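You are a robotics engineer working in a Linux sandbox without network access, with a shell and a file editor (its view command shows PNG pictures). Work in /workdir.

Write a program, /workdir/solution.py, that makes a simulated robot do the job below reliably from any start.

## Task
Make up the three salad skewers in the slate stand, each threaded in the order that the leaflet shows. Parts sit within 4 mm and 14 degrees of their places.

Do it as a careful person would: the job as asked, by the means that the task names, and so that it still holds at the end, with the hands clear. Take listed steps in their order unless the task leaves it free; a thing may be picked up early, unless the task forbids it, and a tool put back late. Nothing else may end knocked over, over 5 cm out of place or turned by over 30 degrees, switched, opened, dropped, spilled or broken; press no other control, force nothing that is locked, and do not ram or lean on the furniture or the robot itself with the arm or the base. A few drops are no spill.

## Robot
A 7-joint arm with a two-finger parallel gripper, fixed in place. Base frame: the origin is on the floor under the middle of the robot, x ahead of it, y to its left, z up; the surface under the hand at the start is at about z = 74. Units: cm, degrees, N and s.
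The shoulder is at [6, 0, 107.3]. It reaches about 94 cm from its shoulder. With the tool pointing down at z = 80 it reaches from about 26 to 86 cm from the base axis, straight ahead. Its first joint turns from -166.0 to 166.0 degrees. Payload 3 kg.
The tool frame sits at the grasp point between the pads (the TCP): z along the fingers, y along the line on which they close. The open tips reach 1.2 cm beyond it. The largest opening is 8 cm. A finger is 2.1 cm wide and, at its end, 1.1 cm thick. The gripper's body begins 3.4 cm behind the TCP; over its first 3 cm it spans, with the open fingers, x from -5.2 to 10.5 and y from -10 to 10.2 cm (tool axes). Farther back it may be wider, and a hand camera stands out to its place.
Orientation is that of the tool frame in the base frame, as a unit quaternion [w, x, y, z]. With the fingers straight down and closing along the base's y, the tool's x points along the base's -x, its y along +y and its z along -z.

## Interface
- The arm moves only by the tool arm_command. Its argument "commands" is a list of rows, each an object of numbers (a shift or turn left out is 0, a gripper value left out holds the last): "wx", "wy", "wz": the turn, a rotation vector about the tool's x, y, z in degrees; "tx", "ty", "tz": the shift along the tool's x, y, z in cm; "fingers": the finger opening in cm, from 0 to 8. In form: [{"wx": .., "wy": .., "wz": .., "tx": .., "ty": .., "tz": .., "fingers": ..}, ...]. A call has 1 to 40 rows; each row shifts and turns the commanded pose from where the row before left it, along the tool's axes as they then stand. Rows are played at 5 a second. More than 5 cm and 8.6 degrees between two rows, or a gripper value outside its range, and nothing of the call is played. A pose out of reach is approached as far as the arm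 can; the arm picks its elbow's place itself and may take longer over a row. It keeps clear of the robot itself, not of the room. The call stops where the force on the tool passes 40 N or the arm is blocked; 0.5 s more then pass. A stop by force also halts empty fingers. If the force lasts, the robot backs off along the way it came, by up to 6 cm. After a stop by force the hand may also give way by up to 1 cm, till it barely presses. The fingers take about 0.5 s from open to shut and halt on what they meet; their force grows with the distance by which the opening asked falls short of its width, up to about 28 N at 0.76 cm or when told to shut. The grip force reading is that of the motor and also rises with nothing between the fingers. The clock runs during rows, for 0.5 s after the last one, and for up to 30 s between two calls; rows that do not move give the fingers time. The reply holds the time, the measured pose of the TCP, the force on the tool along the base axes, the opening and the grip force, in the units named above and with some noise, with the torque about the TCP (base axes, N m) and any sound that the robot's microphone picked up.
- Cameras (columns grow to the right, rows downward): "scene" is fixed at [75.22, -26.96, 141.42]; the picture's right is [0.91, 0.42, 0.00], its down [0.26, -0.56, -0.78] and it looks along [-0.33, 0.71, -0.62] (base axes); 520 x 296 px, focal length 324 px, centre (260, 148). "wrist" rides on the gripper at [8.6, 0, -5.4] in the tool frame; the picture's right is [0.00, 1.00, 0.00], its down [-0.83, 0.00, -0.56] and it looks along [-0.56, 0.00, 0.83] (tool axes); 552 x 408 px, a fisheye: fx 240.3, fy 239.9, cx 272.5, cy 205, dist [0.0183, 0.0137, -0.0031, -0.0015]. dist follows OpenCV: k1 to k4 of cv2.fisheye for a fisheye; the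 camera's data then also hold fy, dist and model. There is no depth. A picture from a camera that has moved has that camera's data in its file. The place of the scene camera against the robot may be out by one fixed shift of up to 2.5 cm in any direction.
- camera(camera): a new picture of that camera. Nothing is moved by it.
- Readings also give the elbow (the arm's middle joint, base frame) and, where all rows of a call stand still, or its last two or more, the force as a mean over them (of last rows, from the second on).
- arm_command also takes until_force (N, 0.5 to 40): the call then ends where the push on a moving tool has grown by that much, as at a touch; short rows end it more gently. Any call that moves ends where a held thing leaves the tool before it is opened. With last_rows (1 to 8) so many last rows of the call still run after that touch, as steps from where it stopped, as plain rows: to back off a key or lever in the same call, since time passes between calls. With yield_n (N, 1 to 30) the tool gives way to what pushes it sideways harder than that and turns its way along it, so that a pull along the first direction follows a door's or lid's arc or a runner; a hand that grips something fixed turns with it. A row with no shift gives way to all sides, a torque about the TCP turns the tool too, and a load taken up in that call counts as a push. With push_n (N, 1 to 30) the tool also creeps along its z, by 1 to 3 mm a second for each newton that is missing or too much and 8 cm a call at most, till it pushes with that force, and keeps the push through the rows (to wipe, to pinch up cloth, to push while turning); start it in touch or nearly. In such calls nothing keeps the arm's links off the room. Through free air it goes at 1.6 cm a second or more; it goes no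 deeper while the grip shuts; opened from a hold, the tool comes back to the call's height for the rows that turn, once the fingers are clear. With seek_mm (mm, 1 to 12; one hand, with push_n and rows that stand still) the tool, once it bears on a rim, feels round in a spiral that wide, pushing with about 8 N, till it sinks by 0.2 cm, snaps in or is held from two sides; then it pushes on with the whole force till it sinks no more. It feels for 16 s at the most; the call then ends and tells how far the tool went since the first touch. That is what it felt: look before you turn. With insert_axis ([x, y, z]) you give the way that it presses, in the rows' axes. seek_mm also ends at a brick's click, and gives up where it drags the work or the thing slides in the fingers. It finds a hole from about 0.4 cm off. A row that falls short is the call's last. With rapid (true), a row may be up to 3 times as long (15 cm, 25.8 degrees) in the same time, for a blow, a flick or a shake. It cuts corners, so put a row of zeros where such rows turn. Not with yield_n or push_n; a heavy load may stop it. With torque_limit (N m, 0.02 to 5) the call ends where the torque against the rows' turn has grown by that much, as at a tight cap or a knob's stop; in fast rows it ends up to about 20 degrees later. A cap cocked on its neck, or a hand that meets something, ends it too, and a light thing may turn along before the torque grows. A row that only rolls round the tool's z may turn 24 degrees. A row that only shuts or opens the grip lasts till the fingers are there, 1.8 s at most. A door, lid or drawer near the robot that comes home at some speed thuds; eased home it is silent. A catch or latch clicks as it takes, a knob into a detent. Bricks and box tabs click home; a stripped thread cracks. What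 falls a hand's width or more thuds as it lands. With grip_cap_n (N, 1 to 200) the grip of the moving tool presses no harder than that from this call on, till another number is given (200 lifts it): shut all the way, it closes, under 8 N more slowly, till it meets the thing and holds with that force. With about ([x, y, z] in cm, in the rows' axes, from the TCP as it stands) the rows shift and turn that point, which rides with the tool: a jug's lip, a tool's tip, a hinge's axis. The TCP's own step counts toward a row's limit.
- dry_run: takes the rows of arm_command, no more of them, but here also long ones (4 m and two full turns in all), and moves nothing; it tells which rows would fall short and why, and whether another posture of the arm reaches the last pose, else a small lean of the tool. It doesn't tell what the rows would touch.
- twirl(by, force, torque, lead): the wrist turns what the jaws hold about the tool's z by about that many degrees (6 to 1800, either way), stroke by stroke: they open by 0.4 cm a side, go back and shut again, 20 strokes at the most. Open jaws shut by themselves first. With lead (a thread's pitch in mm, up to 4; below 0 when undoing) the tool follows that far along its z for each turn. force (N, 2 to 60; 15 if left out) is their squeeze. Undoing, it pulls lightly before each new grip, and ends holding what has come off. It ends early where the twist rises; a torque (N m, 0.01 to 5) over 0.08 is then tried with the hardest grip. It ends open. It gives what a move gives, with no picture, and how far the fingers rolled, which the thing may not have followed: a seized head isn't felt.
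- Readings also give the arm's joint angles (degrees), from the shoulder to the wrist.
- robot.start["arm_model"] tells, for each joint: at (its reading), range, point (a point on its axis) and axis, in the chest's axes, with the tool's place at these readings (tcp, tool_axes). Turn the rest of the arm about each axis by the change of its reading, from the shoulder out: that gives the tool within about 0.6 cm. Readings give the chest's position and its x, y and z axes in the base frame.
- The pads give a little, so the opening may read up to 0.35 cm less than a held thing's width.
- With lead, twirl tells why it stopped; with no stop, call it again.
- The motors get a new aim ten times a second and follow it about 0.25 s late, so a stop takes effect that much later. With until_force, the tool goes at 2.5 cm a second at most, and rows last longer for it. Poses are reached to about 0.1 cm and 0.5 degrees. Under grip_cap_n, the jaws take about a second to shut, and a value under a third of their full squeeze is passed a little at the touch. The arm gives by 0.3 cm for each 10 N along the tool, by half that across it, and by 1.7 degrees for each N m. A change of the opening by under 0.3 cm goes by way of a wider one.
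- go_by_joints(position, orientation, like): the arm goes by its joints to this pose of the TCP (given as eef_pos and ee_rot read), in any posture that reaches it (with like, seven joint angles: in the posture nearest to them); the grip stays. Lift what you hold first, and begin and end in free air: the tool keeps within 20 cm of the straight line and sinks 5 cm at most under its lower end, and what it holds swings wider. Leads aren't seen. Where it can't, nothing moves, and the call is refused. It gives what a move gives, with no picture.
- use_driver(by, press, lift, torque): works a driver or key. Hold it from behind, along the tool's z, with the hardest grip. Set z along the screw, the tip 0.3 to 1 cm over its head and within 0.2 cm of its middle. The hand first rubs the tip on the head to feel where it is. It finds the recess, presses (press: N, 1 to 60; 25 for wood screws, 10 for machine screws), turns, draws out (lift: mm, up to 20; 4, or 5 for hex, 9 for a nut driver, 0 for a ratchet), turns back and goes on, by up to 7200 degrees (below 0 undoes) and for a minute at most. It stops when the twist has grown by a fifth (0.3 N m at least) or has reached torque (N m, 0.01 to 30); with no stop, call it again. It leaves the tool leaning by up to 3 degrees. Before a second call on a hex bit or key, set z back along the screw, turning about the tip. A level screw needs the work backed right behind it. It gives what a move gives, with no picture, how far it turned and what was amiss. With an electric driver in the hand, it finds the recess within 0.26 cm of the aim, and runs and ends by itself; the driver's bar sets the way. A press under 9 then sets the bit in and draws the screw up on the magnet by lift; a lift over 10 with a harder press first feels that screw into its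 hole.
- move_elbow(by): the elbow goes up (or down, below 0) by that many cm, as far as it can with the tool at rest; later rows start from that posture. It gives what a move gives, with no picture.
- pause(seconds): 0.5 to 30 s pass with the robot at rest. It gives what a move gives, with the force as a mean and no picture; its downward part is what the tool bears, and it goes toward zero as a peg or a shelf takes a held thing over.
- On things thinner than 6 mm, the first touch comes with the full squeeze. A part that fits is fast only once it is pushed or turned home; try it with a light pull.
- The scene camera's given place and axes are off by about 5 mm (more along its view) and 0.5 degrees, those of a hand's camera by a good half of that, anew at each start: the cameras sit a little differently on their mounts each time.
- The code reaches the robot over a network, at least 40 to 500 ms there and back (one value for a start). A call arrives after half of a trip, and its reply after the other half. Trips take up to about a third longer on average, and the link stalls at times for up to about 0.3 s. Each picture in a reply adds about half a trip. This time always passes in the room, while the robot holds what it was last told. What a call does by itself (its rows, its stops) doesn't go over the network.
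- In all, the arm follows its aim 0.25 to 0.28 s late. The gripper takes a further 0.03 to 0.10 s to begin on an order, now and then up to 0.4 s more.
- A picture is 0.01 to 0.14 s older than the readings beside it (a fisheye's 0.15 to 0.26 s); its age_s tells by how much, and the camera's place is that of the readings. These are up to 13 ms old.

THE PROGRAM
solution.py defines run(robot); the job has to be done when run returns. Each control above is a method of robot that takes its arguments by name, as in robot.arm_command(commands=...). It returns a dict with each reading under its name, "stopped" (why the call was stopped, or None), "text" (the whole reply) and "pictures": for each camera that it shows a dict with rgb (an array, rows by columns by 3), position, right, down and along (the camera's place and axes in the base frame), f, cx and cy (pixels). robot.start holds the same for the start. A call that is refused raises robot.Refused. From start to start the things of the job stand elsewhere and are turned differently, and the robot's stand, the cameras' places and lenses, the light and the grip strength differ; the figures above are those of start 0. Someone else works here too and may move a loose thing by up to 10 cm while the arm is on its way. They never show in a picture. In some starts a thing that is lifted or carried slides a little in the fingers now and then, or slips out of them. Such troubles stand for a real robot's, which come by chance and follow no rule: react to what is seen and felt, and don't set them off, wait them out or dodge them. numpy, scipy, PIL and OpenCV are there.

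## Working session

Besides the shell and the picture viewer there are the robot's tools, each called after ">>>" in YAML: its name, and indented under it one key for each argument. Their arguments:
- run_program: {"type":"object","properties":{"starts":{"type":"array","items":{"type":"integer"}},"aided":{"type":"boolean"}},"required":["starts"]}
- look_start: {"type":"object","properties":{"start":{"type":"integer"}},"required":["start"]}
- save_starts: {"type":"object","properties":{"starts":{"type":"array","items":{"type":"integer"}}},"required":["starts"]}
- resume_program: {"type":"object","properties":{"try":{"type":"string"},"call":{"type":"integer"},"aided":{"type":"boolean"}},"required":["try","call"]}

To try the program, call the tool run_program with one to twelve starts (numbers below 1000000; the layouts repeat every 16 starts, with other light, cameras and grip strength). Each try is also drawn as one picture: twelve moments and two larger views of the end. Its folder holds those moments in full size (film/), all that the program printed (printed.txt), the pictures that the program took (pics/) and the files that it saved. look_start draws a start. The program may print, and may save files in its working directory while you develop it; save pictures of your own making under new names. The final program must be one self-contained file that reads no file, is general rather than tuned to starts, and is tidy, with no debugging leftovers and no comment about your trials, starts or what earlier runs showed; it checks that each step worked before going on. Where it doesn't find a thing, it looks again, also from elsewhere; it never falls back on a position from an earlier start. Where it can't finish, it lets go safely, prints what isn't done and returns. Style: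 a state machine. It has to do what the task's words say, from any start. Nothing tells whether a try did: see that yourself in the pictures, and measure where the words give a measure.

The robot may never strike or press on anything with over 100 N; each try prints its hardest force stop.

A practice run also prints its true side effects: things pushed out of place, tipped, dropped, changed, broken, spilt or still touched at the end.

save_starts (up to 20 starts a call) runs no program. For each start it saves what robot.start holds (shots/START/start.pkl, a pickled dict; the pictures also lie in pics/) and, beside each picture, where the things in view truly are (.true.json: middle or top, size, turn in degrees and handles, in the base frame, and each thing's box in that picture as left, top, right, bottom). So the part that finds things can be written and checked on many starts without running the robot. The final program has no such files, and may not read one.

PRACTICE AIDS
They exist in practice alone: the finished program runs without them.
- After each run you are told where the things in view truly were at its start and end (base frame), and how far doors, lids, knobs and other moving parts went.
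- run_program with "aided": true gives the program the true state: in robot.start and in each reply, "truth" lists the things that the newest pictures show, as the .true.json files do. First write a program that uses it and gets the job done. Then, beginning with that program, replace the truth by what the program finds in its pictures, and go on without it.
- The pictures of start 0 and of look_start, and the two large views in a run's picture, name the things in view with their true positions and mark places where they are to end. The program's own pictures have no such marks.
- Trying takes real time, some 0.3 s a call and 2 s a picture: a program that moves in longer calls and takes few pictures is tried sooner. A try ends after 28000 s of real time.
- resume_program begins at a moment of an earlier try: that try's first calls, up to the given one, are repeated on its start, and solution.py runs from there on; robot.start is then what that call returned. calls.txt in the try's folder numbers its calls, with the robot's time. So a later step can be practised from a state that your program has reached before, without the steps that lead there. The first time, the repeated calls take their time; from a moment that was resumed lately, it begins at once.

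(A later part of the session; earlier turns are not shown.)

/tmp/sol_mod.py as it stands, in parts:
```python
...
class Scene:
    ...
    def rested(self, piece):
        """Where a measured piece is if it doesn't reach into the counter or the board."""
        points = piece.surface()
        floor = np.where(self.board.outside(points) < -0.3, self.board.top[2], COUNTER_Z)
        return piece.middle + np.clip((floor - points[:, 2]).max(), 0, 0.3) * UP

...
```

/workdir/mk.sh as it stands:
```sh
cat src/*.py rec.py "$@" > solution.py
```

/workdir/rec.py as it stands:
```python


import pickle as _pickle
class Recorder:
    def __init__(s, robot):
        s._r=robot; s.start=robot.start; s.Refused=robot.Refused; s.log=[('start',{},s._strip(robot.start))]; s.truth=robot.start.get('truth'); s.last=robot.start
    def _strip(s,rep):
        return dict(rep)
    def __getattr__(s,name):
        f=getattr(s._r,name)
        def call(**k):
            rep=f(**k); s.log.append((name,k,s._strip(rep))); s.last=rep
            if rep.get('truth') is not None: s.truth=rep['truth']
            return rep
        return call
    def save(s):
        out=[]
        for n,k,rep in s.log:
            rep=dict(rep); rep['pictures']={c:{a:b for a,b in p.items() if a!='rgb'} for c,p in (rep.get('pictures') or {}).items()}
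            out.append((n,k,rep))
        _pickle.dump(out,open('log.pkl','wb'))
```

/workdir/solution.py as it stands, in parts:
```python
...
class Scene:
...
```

```bash
cd /workdir && sh mk.sh dbg.py && python3 -m pyflakes solution.py 2>&1 | head; python3 -c "
import solution" && echo ok
```

```text
python3.13: No module named pyflakes
ok
```

>>> run_program:
  starts: [32,33,34,35,36,37,39,42,43,45,46,47]
  aided: true

```text
start 32: the program ran to its end; ended at 3193 s after 1968 calls; force stops 0; side effects: none; picture: runs/019_start32/film.png
truly, at the start (base frame, cm): steel skewer middle [12.4, 61.1, 82.5], turned 69.0 degrees; steel skewer middle [14.0, 65.3, 82.5], turned 69.0 degrees; steel skewer middle [15.6, 69.5, 82.5], turned 69.0 degrees; cucumber chunk middle [55.6, 50.1, 75.9], turned -80.0 degrees; cheese cube middle [79.0, 36.8, 75.0], turned 164.0 degrees; cherry tomato middle [54.7, 39.3, 76.3], turned -171.0 degrees; carrot chunk middle [50.8, 14.7, 74.6], turned -68.0 degrees; black olive middle [49.4, 41.1, 76.2], turned -125.0 degrees; carrot chunk middle [63.3, 12.8, 74.6], turned -3.0 degrees; cherry tomato middle [45.6, 34.4, 76.3], turned -79.0 degrees; cucumber chunk middle [72.0, 48.1, 74.7], turned 110.0 degrees; black olive middle [42.9, 24.3, 75.0], turned 156.0 degrees; cheese cube middle [41.9, 54.2, 75.0], turned 12.0 degrees; cheese cube middle [55.9, 18.4, 76.2], turned -35.0 degrees; black olive middle [55.9, 27.8, 76.2], turned 175.0 degrees; carrot chunk middle [39.3, 28.4, 75.2], turned -42.0 degrees
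truly, at the end (base frame, cm): steel skewer middle [26.1, 58.7, 82.5], turned 135.0 degrees; cucumber chunk middle [31.7, 53.0, 83.3], turned 11.0 degrees; cheese cube middle [37.5, 47.3, 80.0], turned 46.0 degrees; cherry tomato middle [26.0, 58.6, 83.5], turned -82.0 degrees; carrot chunk middle [31.9, 52.9, 79.6], turned -23.0 degrees; black olive middle [26.0, 58.6, 87.0], turned 173.0 degrees; carrot chunk middle [37.4, 47.3, 83.7], turned 87.0 degrees; cherry tomato middle [37.4, 47.4, 86.9], turned 11.0 degrees; cucumber chunk middle [26.1, 58.6, 79.7], turned -56.0 degrees; black olive middle [37.4, 47.3, 82.0], turned 169.0 degrees; cheese cube middle [26.1, 58.6, 81.4], turned 45.0 degrees; cheese cube middle [31.8, 53.1, 87.1], turned 45.0 degrees; black olive middle [31.8, 53.0, 85.0], turned -95.0 degrees; carrot chunk middle [26.0, 58.6, 85.3], turned -22.0 degrees; cucumber chunk middle [37.4, 47.3, 85.1], turned -11.0 degrees; cherry tomato middle [31.7, 53.0, 81.4], turned -146.0 degrees
[692] set_down: the carrot won't stand upright 1
[723] set_down: the carrot won't stand upright 2
[1968] The three skewers are made up. 11

start 33: the program ran to its end; ended at 949 s after 605 calls; force stops 0; side effects: none; picture: runs/019_start33/film.png
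truly, at the start (base frame, cm): steel skewer middle [1.0, 75.4, 82.5], turned 64.0 degrees; steel skewer middle [2.9, 79.5, 82.5], turned 64.0 degrees; steel skewer middle [4.9, 83.5, 82.5], turned 64.0 degrees; cucumber chunk middle [33.2, 63.7, 74.7], turned 146.0 degrees; cheese cube middle [28.7, 38.7, 75.0], turned 171.0 degrees; cherry tomato middle [50.3, 40.0, 76.3], turned 110.0 degrees; carrot chunk middle [33.5, 75.4, 74.6], turned -33.0 degrees; black olive middle [41.1, 27.6, 75.0], turned -70.0 degrees; carrot chunk middle [43.5, 40.9, 75.8], turned 8.0 degrees; cherry tomato middle [40.0, 56.3, 76.3], turned -42.0 degrees; cucumber chunk middle [35.6, 42.0, 75.9], turned 125.0 degrees; black olive middle [61.1, 38.6, 76.2], turned 155.0 degrees; cheese cube middle [64.0, 51.3, 75.0], turned 92.0 degrees; cheese cube middle [57.5, 48.7, 76.2], turned -29.0 degrees; black olive middle [49.0, 58.1, 76.2], turned 115.0 degrees; carrot chunk middle [61.9, 46.7, 75.8], turned 177.0 degrees
truly, at the end (base frame, cm): steel skewer middle [15.5, 69.2, 82.5], turned -45.0 degrees; cucumber chunk middle [15.5, 69.2, 79.7], turned 115.0 degrees; cheese cube middle [21.2, 63.7, 87.1], turned 135.0 degrees; cherry tomato middle [15.5, 69.2, 83.5], turned -158.0 degrees; carrot chunk middle [21.2, 63.6, 79.6], turned 176.0 degrees; black olive middle [15.5, 69.1, 87.0], turned -70.0 degrees; carrot chunk middle [15.5, 69.2, 85.3], turned 98.0 degrees; cucumber chunk middle [26.8, 58.0, 85.1], turned 50.0 degrees; cheese cube middle [15.5, 69.2, 81.4], turned 135.0 degrees; cheese cube middle [26.9, 58.0, 80.0], turned 46.0 degrees; black olive middle [21.2, 63.7, 85.0], turned 39.0 degrees; cucumber chunk middle [21.2, 63.7, 83.3], turned -168.0 degrees; cherry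 tomato middle [26.9, 58.0, 86.9], turned 3.0 degrees; slate stand middle [21.2, 63.6, 75.7], turned -45.0 degrees; white garnish board middle [47.7, 43.5, 74.6], turned -45.0 degrees; skewer leaflet middle [48.2, 87.6, 87.3], turned -57.0 degrees
[507] take_piece: the fingers met something beside the cheese 1
[605] The three skewers are made up. 2

start 34: the program ran to its end; ended at 1205 s after 639 calls; force stops 0; side effects: none; picture: runs/019_start34/film.png
truly, at the start (base frame, cm): steel skewer middle [9.5, 71.8, 82.5], turned 11.0 degrees; steel skewer middle [13.9, 72.6, 82.5], turned 11.0 degrees; steel skewer middle [18.3, 73.5, 82.5], turned 11.0 degrees; cucumber chunk middle [54.9, 16.1, 75.9], turned 70.0 degrees; cheese cube middle [45.5, 53.5, 75.0], turned -128.0 degrees; cherry tomato middle [75.1, 35.8, 75.1], turned -163.0 degrees; carrot chunk middle [23.3, 67.8, 74.6], turned -1.0 degrees; black olive middle [14.7, 48.5, 75.0], turned 75.0 degrees; carrot chunk middle [50.9, 44.4, 75.8], turned -163.0 degrees; cherry tomato middle [37.3, 55.6, 75.1], turned 167.0 degrees; cucumber chunk middle [35.3, 33.2, 75.9], turned -160.0 degrees; black olive middle [60.2, 44.8, 76.2], turned -57.0 degrees; cheese cube middle [65.1, 33.1, 76.2], turned -140.0 degrees; cheese cube middle [43.2, 49.3, 75.0], turned 173.0 degrees; black olive middle [25.7, 32.5, 75.0], turned 118.0 degrees; carrot chunk middle [38.2, 23.4, 75.3], turned 126.0 degrees
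truly, at the end (base frame, cm): steel skewer middle [19.1, 58.7, 82.5], turned 135.0 degrees; steel skewer middle [24.7, 53.0, 82.5], turned -45.0 degrees; cucumber chunk middle [24.7, 53.0, 83.3], turned -21.0 degrees; cheese cube middle [24.7, 53.0, 87.1], turned 135.0 degrees; cherry tomato middle [19.1, 58.6, 83.5], turned -72.0 degrees; carrot chunk middle [24.7, 53.0, 79.6], turned -62.0 degrees; black olive middle [19.2, 58.6, 87.0], turned 62.0 degrees; carrot chunk middle [19.1, 58.7, 85.3], turned 109.0 degrees; cherry tomato middle [30.4, 47.4, 86.9], turned 121.0 degrees; cucumber chunk middle [30.4, 47.4, 85.1], turned -84.0 degrees; black olive middle [30.4, 47.3, 82.0], turned -148.0 degrees; cheese cube middle [30.4, 47.4, 80.0], turned -45.0 degrees; cheese cube middle [19.1, 58.7, 81.4], turned 45.0 degrees; black olive middle [24.7, 52.9, 85.0], turned 104.0 degrees; carrot chunk middle [30.4, 47.3, 83.7], turned -152.0 degrees; cucumber chunk middle [19.2, 58.7, 79.7], turned -22.0 degrees
[639] The three skewers are made up. 1

start 35: the program ran to its end; ended at 1195 s after 759 calls; force stops 0; side effects: none; picture: runs/019_start35/film.png
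truly, at the start (base frame, cm): steel skewer middle [4.9, 76.8, 82.5], turned 42.0 degrees; steel skewer middle [8.3, 79.8, 82.5], turned 42.0 degrees; steel skewer middle [11.7, 82.8, 82.5], turned 42.0 degrees; cucumber chunk middle [65.1, 33.0, 75.9], turned 44.0 degrees; cheese cube middle [55.7, 48.9, 76.2], turned 134.0 degrees; cherry tomato middle [21.3, 53.0, 75.1], turned -166.0 degrees; carrot chunk middle [66.1, 62.4, 74.6], turned 115.0 degrees; black olive middle [41.4, 24.3, 75.0], turned 68.0 degrees; carrot chunk middle [53.4, 37.0, 75.8], turned 56.0 degrees; cherry tomato middle [40.7, 48.2, 76.3], turned -61.0 degrees; cucumber chunk middle [35.7, 42.8, 75.9], turned -146.0 degrees; black olive middle [37.1, 29.8, 75.0], turned -109.0 degrees; cheese cube middle [69.9, 34.3, 75.0], turned 98.0 degrees; cheese cube middle [49.2, 48.1, 76.2], turned -93.0 degrees; black olive middle [45.3, 32.2, 76.2], turned -177.0 degrees; carrot chunk middle [24.9, 46.4, 74.6], turned 104.0 degrees
truly, at the end (base frame, cm): steel skewer middle [19.1, 65.8, 82.5], turned 135.0 degrees; cucumber chunk middle [24.8, 60.1, 83.3], turned 109.0 degrees; cheese cube middle [19.1, 65.7, 81.4], turned -135.0 degrees; cherry tomato middle [30.4, 54.5, 86.9], turned -154.0 degrees; carrot chunk middle [24.8, 60.1, 79.6], turned 172.0 degrees; black olive middle [19.0, 65.8, 87.0], turned -82.0 degrees; cherry tomato middle [19.0, 65.7, 83.5], turned -153.0 degrees; cucumber chunk middle [30.4, 54.4, 85.1], turned -70.0 degrees; cheese cube middle [24.8, 60.1, 87.1], turned -55.0 degrees; cheese cube middle [30.5, 54.5, 80.0], turned -47.0 degrees; black olive middle [24.8, 60.2, 85.0], turned -96.0 degrees; carrot chunk middle [19.0, 65.8, 85.3], turned 72.0 degrees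; cucumber chunk middle [19.1, 65.8, 79.7], turned 71.0 degrees; cherry tomato middle [24.7, 60.1, 81.4], turned 20.0 degrees; slate stand middle [24.8, 60.1, 75.7], turned -45.0 degrees; white garnish board middle [51.3, 40.0, 74.6], turned -45.0 degrees
[583] take_piece: the cheese has moved 1
[653] take_piece: the fingers met something beside the tomato 2
[759] The three skewers are made up. 4

start 36: the program ran to its end; ended at 1180 s after 702 calls; force stops 0; side effects: none; picture: runs/019_start36/film.png
truly, at the start (base frame, cm): steel skewer middle [-2.0, 71.3, 82.5], turned 77.0 degrees; steel skewer middle [-1.0, 75.7, 82.5], turned 77.0 degrees; steel skewer middle [0.1, 80.1, 82.5], turned 77.0 degrees; cucumber chunk middle [26.5, 54.9, 74.7], turned 20.0 degrees; cheese cube middle [24.3, 61.2, 75.0], turned -30.0 degrees; cherry tomato middle [23.9, 28.4, 75.2], turned 140.0 degrees; carrot chunk middle [45.5, 20.9, 75.8], turned 37.0 degrees; black olive middle [28.7, 60.1, 75.0], turned -140.0 degrees; carrot chunk middle [67.8, 46.2, 74.6], turned -83.0 degrees; cherry tomato middle [65.5, 28.7, 75.1], turned -127.0 degrees; cucumber chunk middle [36.1, 61.4, 74.7], turned -57.0 degrees; black olive middle [34.2, 50.4, 76.2], turned 152.0 degrees; cheese cube middle [48.7, 52.5, 75.0], turned 86.0 degrees; cheese cube middle [32.5, 20.9, 75.0], turned 2.0 degrees; black olive middle [36.3, 30.8, 76.2], turned -105.0 degrees; carrot chunk middle [33.8, 34.1, 75.8], turned 144.0 degrees
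truly, at the end (base frame, cm): steel skewer middle [8.5, 62.2, 82.5], turned 135.0 degrees; cucumber chunk middle [14.1, 56.6, 83.3], turned 5.0 degrees; cheese cube middle [8.4, 62.2, 81.4], turned -45.0 degrees; cherry tomato middle [19.8, 50.9, 86.9], turned -112.0 degrees; carrot chunk middle [8.4, 62.2, 85.3], turned -82.0 degrees; black olive middle [8.4, 62.1, 87.0], turned -95.0 degrees; carrot chunk middle [14.2, 56.6, 79.6], turned 7.0 degrees; cherry tomato middle [8.4, 62.2, 83.5], turned -36.0 degrees; cucumber chunk middle [8.5, 62.2, 79.7], turned -86.0 degrees; black olive middle [14.1, 56.6, 85.0], turned 67.0 degrees; cheese cube middle [14.1, 56.6, 87.1], turned 136.0 degrees; cheese cube middle [19.9, 51.0, 80.0], turned 47.0 degrees; black olive middle [19.8, 50.9, 82.0], turned -165.0 degrees; carrot chunk middle [19.7, 50.9, 83.7], turned -156.0 degrees; cucumber chunk middle [19.8, 51.0, 85.1], turned 67.0 degrees; cherry tomato middle [14.1, 56.6, 81.4], turned -24.0 degrees
[578] thread: the rod or the held cheese doesn't show 1
[702] The three skewers are made up. 2

start 37: the program ran to its end; ended at 1077 s after 667 calls; force stops 0; side effects: none; picture: runs/019_start37/film.png
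truly, at the start (base frame, cm): steel skewer middle [1.5, 71.5, 82.5], turned 31.0 degrees; steel skewer middle [5.3, 73.8, 82.5], turned 31.0 degrees; steel skewer middle [9.2, 76.0, 82.5], turned 31.0 degrees; cucumber chunk middle [70.6, 34.5, 74.7], turned 124.0 degrees; cheese cube middle [52.2, 20.2, 76.2], turned 103.0 degrees; cherry tomato middle [68.1, 40.4, 75.1], turned -107.0 degrees; carrot chunk middle [57.3, 27.7, 75.8], turned -88.0 degrees; black olive middle [35.5, 37.9, 76.2], turned -29.0 degrees; carrot chunk middle [45.1, 30.3, 75.8], turned 141.0 degrees; cherry tomato middle [46.1, 54.9, 76.3], turned 13.0 degrees; cucumber chunk middle [64.6, 49.5, 74.7], turned 40.0 degrees; black olive middle [42.8, 16.8, 74.9], turned 132.0 degrees; cheese cube middle [39.0, 20.6, 75.0], turned 53.0 degrees; cheese cube middle [54.4, 47.3, 76.2], turned -129.0 degrees; black olive middle [34.2, 48.1, 75.0], turned 179.0 degrees; carrot chunk middle [63.1, 57.0, 74.6], turned 165.0 degrees
truly, at the end (base frame, cm): steel skewer middle [15.5, 62.2, 82.5], turned -45.0 degrees; cucumber chunk middle [21.2, 56.6, 83.3], turned -146.0 degrees; cheese cube middle [26.9, 50.9, 80.0], turned 44.0 degrees; cherry tomato middle [15.5, 62.2, 83.5], turned 88.0 degrees; carrot chunk middle [26.8, 50.9, 83.7], turned 1.0 degrees; black olive middle [21.2, 56.6, 85.0], turned -119.0 degrees; carrot chunk middle [15.5, 62.2, 85.3], turned 51.0 degrees; cherry tomato middle [21.3, 56.6, 81.4], turned -48.0 degrees; cucumber chunk middle [15.6, 62.2, 79.7], turned 130.0 degrees; black olive middle [26.8, 50.9, 82.0], turned 36.0 degrees; cheese cube middle [21.2, 56.7, 87.1], turned 50.0 degrees; cheese cube middle [15.5, 62.1, 81.4], turned -35.0 degrees; black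 olive middle [15.5, 62.3, 87.0], turned 88.0 degrees; carrot chunk middle [21.2, 56.6, 79.6], turned -17.0 degrees; cucumber chunk middle [26.8, 50.9, 85.1], turned 93.0 degrees; cherry tomato middle [26.9, 50.8, 86.9], turned -131.0 degrees
[667] The three skewers are made up. 1

start 39: the program ran to its end; ended at 971 s after 594 calls; force stops 0; side effects: none; picture: runs/019_start39/film.png
truly, at the start (base frame, cm): steel skewer middle [44.9, 59.2, 82.5], turned 16.0 degrees; steel skewer middle [49.2, 60.5, 82.5], turned 16.0 degrees; steel skewer middle [53.5, 61.7, 82.5], turned 16.0 degrees; cucumber chunk middle [61.7, 8.9, 75.9], turned 167.0 degrees; cheese cube middle [54.8, 32.3, 75.0], turned 61.0 degrees; cherry tomato middle [34.8, 26.7, 75.1], turned -65.0 degrees; carrot chunk middle [43.2, -17.2, 75.8], turned 130.0 degrees; black olive middle [57.8, -11.4, 76.2], turned 32.0 degrees; carrot chunk middle [36.2, -16.5, 75.8], turned 51.0 degrees; cherry tomato middle [38.8, -6.9, 76.3], turned 18.0 degrees; cucumber chunk middle [67.2, -12.8, 74.7], turned 78.0 degrees; black olive middle [46.1, -10.9, 76.2], turned -100.0 degrees; cheese cube middle [34.2, 22.1, 75.0], turned -164.0 degrees; cheese cube middle [50.0, -7.1, 76.2], turned 115.0 degrees; black olive middle [53.5, -14.2, 76.2], turned -73.0 degrees; carrot chunk middle [57.9, 16.6, 74.6], turned -113.0 degrees
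truly, at the end (base frame, cm): steel skewer middle [45.0, 43.0, 82.5], turned -90.0 degrees; cucumber chunk middle [44.9, 35.0, 83.3], turned 75.0 degrees; cheese cube middle [44.9, 43.0, 81.4], turned -90.0 degrees; cherry tomato middle [45.0, 27.1, 86.9], turned -79.0 degrees; carrot chunk middle [45.1, 34.9, 79.6], turned -21.0 degrees; carrot chunk middle [45.1, 27.0, 83.7], turned 37.0 degrees; cherry tomato middle [45.0, 35.0, 81.4], turned -152.0 degrees; cucumber chunk middle [44.9, 43.0, 79.7], turned 24.0 degrees; black olive middle [44.9, 43.0, 87.0], turned 112.0 degrees; cheese cube middle [45.0, 34.9, 87.1], turned 90.0 degrees; cheese cube middle [45.1, 27.0, 80.0], turned 1.0 degrees; black olive middle [44.9, 34.9, 85.0], turned -157.0 degrees; carrot chunk middle [44.9, 43.0, 85.3], turned 157.0 degrees; cucumber chunk middle [45.0, 27.0, 85.1], turned -20.0 degrees; cherry tomato middle [45.0, 43.0, 83.5], turned 103.0 degrees; slate stand middle [45.0, 35.0, 75.7], turned -90.0 degrees
[594] The three skewers are made up. 1

start 42: the program ran to its end; ended at 1036 s after 614 calls; force stops 0; side effects: none; picture: runs/019_start42/film.png
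truly, at the start (base frame, cm): steel skewer middle [12.6, 69.0, 82.5], turned 73.0 degrees; steel skewer middle [14.0, 73.3, 82.5], turned 73.0 degrees; steel skewer middle [15.3, 77.6, 82.5], turned 73.0 degrees; cucumber chunk middle [31.6, 65.4, 74.7], turned -131.0 degrees; cheese cube middle [33.9, 39.5, 75.0], turned -29.0 degrees; cherry tomato middle [44.9, 54.8, 75.1], turned 118.0 degrees; carrot chunk middle [54.9, 25.3, 75.8], turned -112.0 degrees; black olive middle [52.3, 54.2, 74.9], turned 33.0 degrees; carrot chunk middle [22.2, 51.1, 74.6], turned 101.0 degrees; cherry tomato middle [55.9, 48.9, 76.3], turned 121.0 degrees; cucumber chunk middle [36.3, 60.8, 74.7], turned 117.0 degrees; black olive middle [60.1, 19.3, 76.2], turned 37.0 degrees; cheese cube middle [71.4, 38.0, 76.2], turned 119.0 degrees; cheese cube middle [72.9, 33.6, 76.2], turned 162.0 degrees; black olive middle [50.4, 23.0, 76.2], turned -60.0 degrees; carrot chunk middle [38.0, 35.6, 75.8], turned -111.0 degrees
truly, at the end (base frame, cm): steel skewer middle [22.6, 62.2, 82.5], turned 135.0 degrees; cucumber chunk middle [22.7, 62.3, 79.7], turned -131.0 degrees; cheese cube middle [28.2, 56.5, 87.1], turned -45.0 degrees; carrot chunk middle [28.3, 56.5, 79.6], turned -53.0 degrees; carrot chunk middle [22.7, 62.2, 85.3], turned 102.0 degrees; cherry tomato middle [33.9, 50.9, 86.9], turned -150.0 degrees; cucumber chunk middle [28.3, 56.6, 83.3], turned 70.0 degrees; black olive middle [22.7, 62.3, 87.0], turned 126.0 degrees; cheese cube middle [22.7, 62.2, 81.4], turned -136.0 degrees; cheese cube middle [33.9, 50.9, 80.0], turned 135.0 degrees; black olive middle [28.2, 56.5, 85.0], turned 29.0 degrees; cucumber chunk middle [33.9, 50.9, 85.1], turned -122.0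 degrees; cherry tomato middle [22.7, 62.2, 83.5], turned 22.0 degrees; slate stand middle [28.3, 56.6, 75.7], turned -45.0 degrees; white garnish board middle [55.1, 34.3, 74.6], turned -47.0 degrees; skewer leaflet middle [54.7, 80.0, 87.3], turned -53.0 degrees
[614] The three skewers are made up. 1

start 43: the program ran to its end; ended at 1333 s after 752 calls; force stops 0; side effects: none; picture: runs/019_start43/film.png
truly, at the start (base frame, cm): steel skewer middle [11.9, 69.3, 82.5], turned 79.0 degrees; steel skewer middle [12.7, 73.7, 82.5], turned 79.0 degrees; steel skewer middle [13.6, 78.1, 82.5], turned 79.0 degrees; cucumber chunk middle [43.9, 58.3, 74.7], turned -47.0 degrees; cheese cube middle [53.7, 52.3, 76.2], turned -137.0 degrees; cherry tomato middle [68.1, 20.3, 75.2], turned -85.0 degrees; carrot chunk middle [67.7, 30.1, 75.8], turned 178.0 degrees; black olive middle [55.0, 32.1, 76.2], turned 140.0 degrees; carrot chunk middle [59.5, 16.0, 74.6], turned 33.0 degrees; cherry tomato middle [50.4, 59.6, 75.1], turned 156.0 degrees; cucumber chunk middle [62.8, 43.0, 75.9], turned -136.0 degrees; black olive middle [78.3, 44.0, 75.0], turned -132.0 degrees; cheese cube middle [51.1, 48.4, 76.2], turned 50.0 degrees; cheese cube middle [60.3, 27.1, 76.2], turned -2.0 degrees; black olive middle [75.0, 33.7, 75.0], turned -116.0 degrees; carrot chunk middle [60.2, 54.4, 75.8], turned -40.0 degrees
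truly, at the end (base frame, cm): steel skewer middle [26.2, 65.8, 82.5], turned 135.0 degrees; cucumber chunk middle [26.2, 65.8, 79.7], turned -63.0 degrees; cheese cube middle [26.2, 65.7, 81.4], turned -135.0 degrees; cherry tomato middle [37.5, 54.6, 86.9], turned -67.0 degrees; carrot chunk middle [31.8, 60.1, 79.6], turned -89.0 degrees; black olive middle [31.8, 60.1, 85.0], turned -130.0 degrees; carrot chunk middle [26.2, 65.7, 85.3], turned 122.0 degrees; cherry tomato middle [31.8, 60.2, 81.4], turned 112.0 degrees; cucumber chunk middle [31.8, 60.1, 83.3], turned -46.0 degrees; black olive middle [37.5, 54.4, 82.0], turned 66.0 degrees; cheese cube middle [31.8, 60.1, 87.1], turned 135.0 degrees; cheese cube middle [37.5, 54.5, 80.0], turned 45.0 degrees; black olive middle [26.2, 65.7, 87.0], turned -22.0 degrees; carrot chunk middle [37.5, 54.4, 83.7], turned -112.0 degrees; cucumber chunk middle [37.6, 54.5, 85.1], turned -101.0 degrees; cherry tomato middle [26.1, 65.7, 83.5], turned -46.0 degrees
[171] plant_skewer: the handle doesn't find its slot 1
[752] The three skewers are made up. 2

start 45: the program ran to its end; ended at 979 s after 644 calls; force stops 0; side effects: none; picture: runs/019_start45/film.png
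truly, at the start (base frame, cm): steel skewer middle [16.5, 70.0, 82.5], turned 58.0 degrees; steel skewer middle [18.9, 73.8, 82.5], turned 58.0 degrees; steel skewer middle [21.3, 77.6, 82.5], turned 58.0 degrees; cucumber chunk middle [30.3, 36.2, 74.7], turned -151.0 degrees; cheese cube middle [43.2, 44.1, 76.2], turned -135.0 degrees; cherry tomato middle [53.9, 29.7, 76.3], turned 132.0 degrees; carrot chunk middle [26.0, 65.7, 74.6], turned 71.0 degrees; black olive middle [42.9, 55.8, 75.0], turned -59.0 degrees; carrot chunk middle [67.4, 47.9, 74.6], turned 104.0 degrees; cherry tomato middle [53.5, 21.8, 76.3], turned -160.0 degrees; cucumber chunk middle [73.2, 37.3, 74.7], turned -26.0 degrees; black olive middle [51.6, 9.2, 75.0], turned 10.0 degrees; cheese cube middle [63.5, 32.8, 76.2], turned 151.0 degrees; cheese cube middle [70.0, 43.3, 75.0], turned 111.0 degrees; black olive middle [48.0, 24.3, 76.2], turned 35.0 degrees; carrot chunk middle [41.7, 49.4, 74.6], turned 111.0 degrees
truly, at the end (base frame, cm): steel skewer middle [19.1, 58.7, 82.5], turned 135.0 degrees; cucumber chunk middle [24.7, 53.0, 83.3], turned 133.0 degrees; cheese cube middle [30.4, 47.4, 80.0], turned 134.0 degrees; cherry tomato middle [30.4, 47.4, 86.9], turned 42.0 degrees; carrot chunk middle [30.4, 47.4, 83.7], turned -140.0 degrees; black olive middle [30.4, 47.3, 82.0], turned -106.0 degrees; carrot chunk middle [19.1, 58.6, 85.3], turned -154.0 degrees; cherry tomato middle [19.1, 58.6, 83.5], turned 112.0 degrees; cucumber chunk middle [19.1, 58.7, 79.7], turned 22.0 degrees; black olive middle [19.1, 58.8, 87.0], turned -94.0 degrees; cheese cube middle [24.7, 53.0, 87.1], turned 45.0 degrees; cheese cube middle [19.1, 58.7, 81.4], turned 135.0 degrees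; black olive middle [24.7, 53.1, 85.0], turned -57.0 degrees; carrot chunk middle [24.8, 53.0, 79.6], turned 34.0 degrees; cucumber chunk middle [30.3, 47.3, 85.1], turned 68.0 degrees; slate stand middle [24.7, 53.0, 75.7], turned -45.0 degrees
[358] take_piece: the cucumber has moved 1
[644] The three skewers are made up. 2

start 46: the program ran to its end; ended at 1190 s after 655 calls; force stops 0; side effects: none; picture: runs/019_start46/film.png
truly, at the start (base frame, cm): steel skewer middle [48.3, 56.7, 82.5], turned 13.0 degrees; steel skewer middle [52.7, 57.7, 82.5], turned 13.0 degrees; steel skewer middle [57.1, 58.7, 82.5], turned 13.0 degrees; cucumber chunk middle [64.7, 12.9, 75.9], turned 95.0 degrees; cheese cube middle [62.0, -6.6, 76.2], turned 19.0 degrees; cherry tomato middle [41.8, 3.8, 75.1], turned -37.0 degrees; carrot chunk middle [70.8, 26.3, 74.6], turned 25.0 degrees; black olive middle [57.0, -12.8, 76.2], turned 2.0 degrees; carrot chunk middle [48.8, 9.8, 75.8], turned -2.0 degrees; cherry tomato middle [68.7, -18.0, 75.3], turned -130.0 degrees; cucumber chunk middle [79.3, -5.2, 74.7], turned 13.0 degrees; black olive middle [78.6, 5.3, 75.0], turned -25.0 degrees; cheese cube middle [69.9, 19.3, 75.0], turned 8.0 degrees; cheese cube middle [67.3, -3.0, 76.2], turned -89.0 degrees; black olive middle [44.3, 18.2, 75.0], turned -3.0 degrees; carrot chunk middle [49.2, 18.7, 75.2], turned 6.0 degrees
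truly, at the end (base frame, cm): steel skewer middle [55.0, 43.0, 82.5], turned 90.0 degrees; cucumber chunk middle [54.9, 35.0, 83.3], turned 6.0 degrees; cheese cube middle [55.0, 26.9, 80.0], turned 90.0 degrees; cherry tomato middle [54.9, 26.9, 86.9], turned -67.0 degrees; carrot chunk middle [54.9, 34.9, 79.6], turned -66.0 degrees; black olive middle [55.1, 43.0, 87.0], turned 121.0 degrees; cucumber chunk middle [55.0, 43.0, 79.7], turned 112.0 degrees; cheese cube middle [54.9, 35.0, 87.1], turned -90.0 degrees; cheese cube middle [55.0, 43.0, 81.4], turned 0.0 degrees; black olive middle [54.9, 34.9, 85.0], turned -93.0 degrees; carrot chunk middle [55.0, 43.0, 85.3], turned -22.0 degrees; cucumber chunk middle [54.9, 27.0, 85.1], turned 161.0 degrees; cherry tomato middle [55.1, 43.0, 83.5], turned 164.0 degrees; slate stand middle [55.0, 35.0, 75.7], turned -90.0 degrees; white garnish board middle [59.5, 2.0, 74.6], turned -90.0 degrees; skewer leaflet middle [89.2, 42.1, 87.3], turned -83.0 degrees
[655] The three skewers are made up. 1

start 47: the program ran to its end; ended at 1200 s after 752 calls; force stops 0; side effects: none; picture: runs/019_start47/film.png
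truly, at the start (base frame, cm): steel skewer middle [0.0, 69.8, 82.5], turned 15.0 degrees; steel skewer middle [4.3, 71.0, 82.5], turned 15.0 degrees; steel skewer middle [8.7, 72.1, 82.5], turned 15.0 degrees; cucumber chunk middle [32.0, 44.6, 74.7], turned -169.0 degrees; cheese cube middle [44.1, 31.7, 76.2], turned 157.0 degrees; cherry tomato middle [58.8, 40.9, 75.1], turned 44.0 degrees; carrot chunk middle [20.6, 71.0, 74.6], turned 7.0 degrees; black olive middle [4.0, 42.9, 75.0], turned 99.0 degrees; carrot chunk middle [18.1, 35.1, 74.6], turned -76.0 degrees; cherry tomato middle [55.2, 13.5, 75.2], turned -148.0 degrees; cucumber chunk middle [51.3, 27.3, 75.9], turned -137.0 degrees; black olive middle [10.0, 40.7, 75.0], turned 2.0 degrees; cheese cube middle [62.6, 32.0, 75.0], turned 23.0 degrees; cheese cube middle [19.7, 25.7, 75.0], turned 36.0 degrees; black olive middle [33.9, 34.5, 76.2], turned -39.0 degrees; carrot chunk middle [34.8, 9.5, 74.6], turned -139.0 degrees
truly, at the end (base frame, cm): steel skewer middle [8.5, 55.2, 82.5], turned 135.0 degrees; cucumber chunk middle [14.1, 49.5, 83.3], turned 102.0 degrees; cheese cube middle [8.5, 55.2, 81.4], turned 45.0 degrees; cherry tomato middle [8.5, 55.1, 83.5], turned -1.0 degrees; carrot chunk middle [14.1, 49.5, 79.6], turned -128.0 degrees; cucumber chunk middle [8.5, 55.2, 79.7], turned 133.0 degrees; black olive middle [8.4, 55.2, 87.0], turned -14.0 degrees; cheese cube middle [14.1, 49.5, 87.1], turned -134.0 degrees; cheese cube middle [19.7, 43.8, 80.0], turned 135.0 degrees; black olive middle [14.2, 49.5, 85.0], turned -113.0 degrees; carrot chunk middle [8.5, 55.1, 85.3], turned -155.0 degrees; cucumber chunk middle [19.8, 43.7, 85.1], turned -168.0 degrees; cherry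 tomato middle [19.7, 43.8, 86.9], turned -145.0 degrees; slate stand middle [14.1, 49.5, 75.7], turned -45.0 degrees; white garnish board middle [40.7, 29.3, 74.6], turned -45.0 degrees; white skewer holder middle [4.3, 71.0, 75.7], turned 15.0 degrees
[752] The three skewers are made up. 1
```

```bash
cd /workdir && python3 t23.py 019 6; grep -h '!!' runs/019_start3[35]/dbg.txt; for s in 32 33 34 35 36 37 39 42 43 45 46 47; do echo $s $(grep -h 'inspect\|top match' runs/019_start$s/dbg.txt | cut -d' ' -f4- | tr '\n' '|'); done; grep -A12 -m1 'piece carrot.* 4 ' runs/019_start32/dbg.txt
```

```text
019_start32
019_start33
019_start34
019_start35
019_start36
019_start37
019_start39
019_start42
019_start43
019_start45
019_start46
    291: slide cherry tomato [-0.1  -0.05  0.38] tilt 180
019_start47
[507 p112] !! take_piece: the fingers met something beside the cheese
[605 p132] !! The three skewers are made up.
[583 p117] !! take_piece: the cheese has moved
[653 p131] !! take_piece: the fingers met something beside the tomato
[670 p134] !! take_piece: the fingers met something beside the tomato
[759 p157] !! The three skewers are made up.
32 match 0.97|olive -0.06 -0.26 -0.09|match 0.97|olive -0.02 -0.30 -0.14|match 0.97|olive -0.03 -0.14 -0.18|match 0.85|cheese -0.00 -0.00 -0.16|match 0.97|tomato -0.11 -0.07 -0.11|
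33 match 0.97|olive 0.05 -0.47 -0.08|match 0.96|olive 0.03 -0.18 -0.09|match 0.95|cheese -0.03 0.01 -0.15|match 0.93|tomato -0.03 0.08 -0.10|
34 match 0.97|olive 0.11 0.08 -0.10|match 0.93|cheese -0.04 -0.02 -0.14|match 0.97|tomato 0.02 -0.00 -0.09|
35 match 0.96|olive -0.13 -0.28 -0.18|match 0.97|olive -0.12 -0.01 -0.18|match 0.86|cheese -0.07 0.05 -0.21|match 0.93|tomato -0.12 0.09 -0.15|
36 match 0.97|olive 0.01 -0.05 -0.12|match 0.90|cheese -0.05 -0.48 -0.11|match 0.87|cheese -0.09 0.03 -0.18|match 0.97|tomato -0.03 -0.01 -0.13|
37 match 0.95|olive -0.07 0.01 -0.02|match 0.88|cheese -0.07 0.05 -0.03|match 0.96|tomato 0.06 -0.05 -0.01|
39 match 0.97|olive 0.05 -0.03 -0.07|match 0.85|cheese 0.10 -0.04 -0.11|match 0.97|tomato -0.06 -0.03 -0.12|
42 match 0.96|olive -0.03 0.14 -0.14|match 0.83|cheese -0.03 -0.13 -0.05|match 0.98|tomato -0.04 -0.09 -0.05|
43 match 0.97|olive 0.05 -0.01 -0.12|match 0.87|cheese 0.07 -0.06 -0.12|match 0.97|tomato -0.07 0.09 -0.14|
45 match 0.97|olive -0.01 0.11 -0.13|match 0.84|cheese -0.01 -0.06 -0.17|match 0.97|tomato -0.03 0.04 -0.12|
46 match 0.96|olive -0.01 0.10 -0.04|match 0.87|cheese 0.01 -0.16 -0.00|match 0.98|tomato 0.08 -0.11 0.01|
47 match 0.96|olive -0.03 0.02 -0.01|match 0.88|cheese -0.00 -0.10 -0.05|match 0.98|tomato 0.02 -0.41 -0.03|match 0.97|tomato 0.02 -0.16 -0.04|
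[523 p97] piece carrot [39.32 28.53 75.32] 88.22 4 0.76
[525 p97] grasp [39.32 28.54 75.42 46.26 -5.  ] 3.80 -5.00
[531 p98] put [58.1  36.61 76.88 45.   -5.  ]
[548 p102] piece carrot [58.2  36.62 76.52] 87.21 4 2.00
[551 p102] grasp [ 58.2   36.62  76.52 133.7    0.  ] 2.62 0.00
[558 p103] put [ 58.31  36.59  76.45 135.     0.  ]
[574 p107] piece carrot [58.3  36.76 76.53] 87.13 4 2.00
[577 p107] grasp [ 58.3   36.76  76.53 134.02   0.  ] 2.63 0.00
[584 p108] put [ 58.14  36.76  76.55 135.     0.  ]
[602 p112] piece carrot [58.34 36.81 76.53] 87.01 4 2.00
[605 p112] grasp [ 58.34  36.81  76.53 135.1    0.  ] 2.63 0.00
[611 p113] put [ 58.2   36.7   76.52 135.     0.  ]
[627 p117] piece carrot [58.3  36.92 76.52] 87.59 4 1.79
```

```bash
cd /workdir && ls && wc -l src/*.py && cat mk.sh && cat src/a_base.py
```

```text
cache.pkl
cache.py
cal0.py
dbg.py
dev.py
e1.py
e2.py
e3.py
e4.py
e5.py
e6.py
e7.py
e8.py
e9.py
geo.py
leaf_all.py
lib0.py
mk.sh
pics
rec.py
rect.py
runs
shots
solution.py
src
src_015
start0
t1.py
t10.py
t11.py
t12.py
t13.py
t14.py
t15.py
t16.py
t17.py
t18.py
t19.py
t2.py
t20.py
t21.py
t22.py
t23.py
t24.py
t25.py
t26.py
t27.py
t28.py
t29.py
t3.py
t30.py
t31.py
t32.py
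t33.py
t34.py
t35.py
t36.py
t37.py
t4.py
t5.py
t6.py
t7.py
t8.py
t9.py
tile.py
v
  285 src/a_base.py
  106 src/b_stand.py
  108 src/c_survey.py
  319 src/d_fine.py
  245 src/e_arm.py
  201 src/f_plan.py
  423 src/g_job.py
 1687 total
cat src/*.py rec.py "$@" > solution.py
"""Make up three salad skewers in the slate stand, in the order of the leaflet.

Units are cm, degrees and N, in the robot's base frame.
"""
import contextlib
import copy
import functools
import itertools
from dataclasses import dataclass, field, replace

import cv2
import numpy as np
from scipy import ndimage
from scipy.optimize import least_squares
from scipy.spatial.transform import Rotation

# The leaflet: steps 3 to 7, each from the left skewer to the right one.
LAYERS = (
    ("cucumber", "carrot", "cheese"),
    ("cheese", "tomato", "olive"),
    ("tomato", "cucumber", "carrot"),
    ("carrot", "olive", "cucumber"),
    ("olive", "cheese", "tomato"),
)

COUNTER_Z = 74.0
STAND_SIZE = (24.8, 7.8, 3.2)
PLATE_SIZE = (2.8, 1.6)
PLATE_HEIGHT = 3.3
SOCKET_PITCH = 8.0
BOARD_SIZE = (29.7, 29.7, 1.2)
HOLDER_SIZE = (14.0, 6.0, 3.4)
HOLDER_PITCH = 4.5
LEAFLET_SIZE = (42.0, 30.0)
LEAFLET_LEAN = 30.0
PANEL_SIZE = (18.3, 5.8)            # the leaflet's black view from above
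PANEL_PLACE = (10.0, -10.5)         # from the leaflet's middle
PANEL_Z = COUNTER_Z + 4.4
SKEWER_LENGTH = 15.0
HANDLE_LENGTH = 4.0
FOOT_Z = COUNTER_Z + 1.0            # of a skewer in the holder or in the stand
TIP_Z = FOOT_Z + SKEWER_LENGTH
ROD_RADIUS = 0.15
ROD_FACET = 11.25                   # from the handle's faces to the nearest flats of the 16-sided rod

UP = np.array([0.0, 0.0, 1.0])


# ---------------------------------------------------------------- geometry

def unit(v):
    v = np.asarray(v, float)
    return v / (np.linalg.norm(v, axis=-1, keepdims=True) + 1e-12)


def norm(v):
    return np.linalg.norm(v, axis=-1)


def heading(degrees):
    a = np.radians(degrees)
    return np.stack([np.cos(a), np.sin(a), np.zeros_like(a)], -1)


def bearing(v):
    return float(np.degrees(np.arctan2(v[1], v[0])))


def wrap(angle, period=360.0):
    return (angle + period / 2) % period - period / 2


def turn(rotation_vector_degrees):
    return Rotation.from_rotvec(np.radians(rotation_vector_degrees)).as_matrix()


def moved(thing, origin, axes):
    """A thing that is given in a frame with this origin and these axes, in the outer frame."""
    return replace(thing, middle=origin + axes @ thing.middle, axes=axes @ thing.axes)


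def at_height(point, z):
    return np.array([point[0], point[1], z], float)


def ramp(x, none, full):
    return np.clip((x - none) / (full - none), 0, 1)


def grid(us, vs):
    u, v = np.meshgrid(us, vs)
    return u[..., None], v[..., None]


def span(half, step):
    n = int(round(half / step))
    return np.arange(-n, n + 1) * step


def combinations(*values):
    """One array for each list of values; together they run through all combinations."""
    return [a.ravel() for a in np.meshgrid(*values, indexing="ij")]


def best_on_grid(score, guess, halves, steps, rivals=8):
    """The values with the highest score(values, fineness): a coarse grid, then finer ones around its peaks."""
    def scores_around(middle, halves, fineness):
        tries = middle + np.stack(combinations(*map(span, halves, steps * fineness)), -1)
        parts = np.array_split(tries, len(tries) // 2000 + 1)
        return tries, np.concatenate([score(part, fineness) for part in parts])

    steps = np.array(steps, float)
    coarse, heights = scores_around(np.array(guess, float), halves, 1.0)
    results = []
    for _ in range(rivals):
        best = coarse[heights.argmax()]
        heights[(np.abs(coarse - best) < 2.5 * steps).all(1)] = -np.inf
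        for fineness in (1 / 3, 1 / 9):
            tries, scores = scores_around(best, 3 * fineness * steps, fineness)
            best = tries[scores.argmax()]
        results.append((best, scores.max()))
    return max(results, key=lambda result: result[1])


@dataclass
class Solid:
    """A box that is in the way of the hand or of the eye."""
    middle: np.ndarray
    axes: np.ndarray
    half: np.ndarray

    def distance(self, points):
        q = np.abs((points - self.middle) @ self.axes) - self.half
        return norm(np.maximum(q, 0)) + np.minimum(q.max(-1), 0)

    def hides(self, points, eye):
        start = (eye - self.middle) @ self.axes
        way = (points - eye) @ self.axes + 1e-9
        a, b = (-self.half - start) / way, (self.half - start) / way
        enter, leave = np.minimum(a, b).max(-1), np.maximum(a, b).min(-1)
        return (enter < leave) & (enter < 1) & (leave > 0)


@dataclass
class Block:
    """An upright box, given by the middle of its top face."""
    top: np.ndarray
    yaw: float
    size: tuple

    @property
    def along(self):
        return heading(self.yaw)

    @property
    def across(self):
        return heading(self.yaw + 90)

    def point(self, u, v=0.0):
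        return self.top + u * self.along + v * self.across

    def solid(self, margin=0.0):
        half = np.array(self.size) / 2
        return Solid(self.top - half[2] * UP, np.array([self.along, self.across, UP]).T, half + margin)

    def outside(self, points):
        """How far points lie outside its outline, seen from above; below 0 inside."""
        d = np.asarray(points) - self.top
        u = np.abs(d @ self.along) - self.size[0] / 2
        v = np.abs(d @ self.across) - self.size[1] / 2
        return np.hypot(np.maximum(u, 0), np.maximum(v, 0)) + np.minimum(np.maximum(u, v), 0)


# ---------------------------------------------------------------- pictures

class View:
    """A picture with its camera's place; mount is the correction of that place."""

    def __init__(self, data, mount=None, gap=8.0):
        self.gap = gap
        self.raw = np.asarray(data["rgb"])[..., :3]
        self.focal = np.array([data["f"], data.get("fy", data["f"])], float)
        self.centre = np.array([data["cx"], data["cy"]], float)
        self.dist = np.array(data["dist"], float) if data.get("model") == "fisheye" else None
        u, _, vt = np.linalg.svd(np.array([data["right"], data["down"], data["along"]], float).T)
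        self.given = np.array(data["position"], float), u @ vt
        self.correct(np.zeros(6) if mount is None else mount)
        self.rgb = self.white_balanced()
        self.hsv = hsv(self.rgb)
        self.tints = {}

    def correct(self, mount):
        origin, axes = self.given
        self.origin = origin + axes @ mount[:3]
        self.axes = axes @ turn(mount[3:])

    def relative_to(self, origin, axes):
        """The same picture, with the camera's place given in another frame."""
        view = copy.copy(self)
        view.origin, view.axes = (self.origin - origin) @ axes, axes.T @ self.axes
        return view

    def white_balanced(self):
        rgb = self.raw.astype(np.float32)
        pixels = rgb[::3, ::3].reshape(-1, 3)
        high, low = pixels.max(1), pixels.min(1)
        grey = pixels[(high > 70) & (high < 245) & (high - low < 0.33 * high)]
        if len(grey) < 200:
            return rgb
        cast = np.median(grey / grey.mean(1, keepdims=True), axis=0)
        return rgb / cast.astype(np.float32)

    def bend(self, angle):
        return 1 + np.polyval(np.r_[self.dist[::-1], 0], angle * angle)

    def project(self, points):
        q = (np.asarray(points, float) - self.origin) @ self.axes
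        if self.dist is None:
            scale = 1 / np.maximum(q[..., 2], 1e-3)
        else:
            r = np.hypot(q[..., 0], q[..., 1]) + 1e-9
            angle = np.minimum(np.arctan2(r, q[..., 2]), 1.6)
            scale = angle * self.bend(angle) / r
        return q[..., :2] * scale[..., None] * self.focal + self.centre

    def ray(self, pixels):
        xy = (np.asarray(pixels, float) - self.centre) / self.focal
        r = norm(xy) + 1e-9
        if self.dist is None:
            angle = np.arctan(r)
        else:
            angle = r
            for _ in range(6):
                angle = r / self.bend(angle)
        q = np.concatenate([xy * (np.sin(angle) / r)[..., None], np.cos(angle)[..., None]], -1)
        return q @ self.axes.T

    def on_level(self, pixels, z):
        rays = self.ray(pixels)
        return self.origin + rays * ((z - self.origin[2]) / np.minimum(rays[..., 2], -1e-3))[..., None]

    def shows_pixels(self, uv):
        """Inside the lens's circle and clear of the hand."""
        height, width = self.raw.shape[:2]
        inside = (uv[..., 0] > 1) & (uv[..., 0] < width - 2) & (uv[..., 1] > 1) & (uv[..., 1] < height - 2)
        if self.dist is None:
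            return inside
        x, y = np.moveaxis((uv - self.centre) / self.focal, -1, 0)
        return inside & (x * x + y * y < 1.22) & (y < 0.55) & ((y < 0.23) | (np.abs(x) < 0.042 * self.gap))

    def shows(self, points):
        return self.shows_pixels(self.project(points))

    def sample(self, points, image=None, smooth=False):
        return read_pixels(self.rgb if image is None else image, self.project(points), smooth)

    def tint(self, name):
        if name not in self.tints:
            self.tints[name] = KINDS[name].tint(self).astype(np.float32)
        return self.tints[name]


def read_pixels(image, pixels, smooth=False):
    flat = pixels.reshape(-1, 2).astype(np.float32)
    padded = np.concatenate([flat, np.zeros((-len(flat) % 512, 2), np.float32)]).reshape(-1, 512, 2)
    values = cv2.remap(image, padded, None, cv2.INTER_CUBIC if smooth else cv2.INTER_LINEAR)
    return values.reshape((-1,) + image.shape[2:])[:len(flat)].reshape(pixels.shape[:-1] + image.shape[2:])


def hsv(rgb):
    """Hue in degrees from -60 to 300, saturation from 0 to 1, and value."""
    flat = np.maximum(np.asarray(rgb, np.float32), 0).reshape(-1, 1, 3)
    h, s, v = np.moveaxis(cv2.cvtColor(flat, cv2.COLOR_RGB2HSV).reshape(np.shape(rgb)), -1, 0)
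    return np.where(h > 300, h - 360, h), s, v


def blobs(mask, least=1):
    """The pixels (column, row) of each connected patch of a mask."""
    labels, _ = ndimage.label(mask)
    found = []
    for k, box in enumerate(ndimage.find_objects(labels), 1):
        rows, cols = np.nonzero(labels[box] == k)
        if len(rows) >= least:
            found.append(np.stack([cols + box[1].start, rows + box[0].start], 1))
    return found
```

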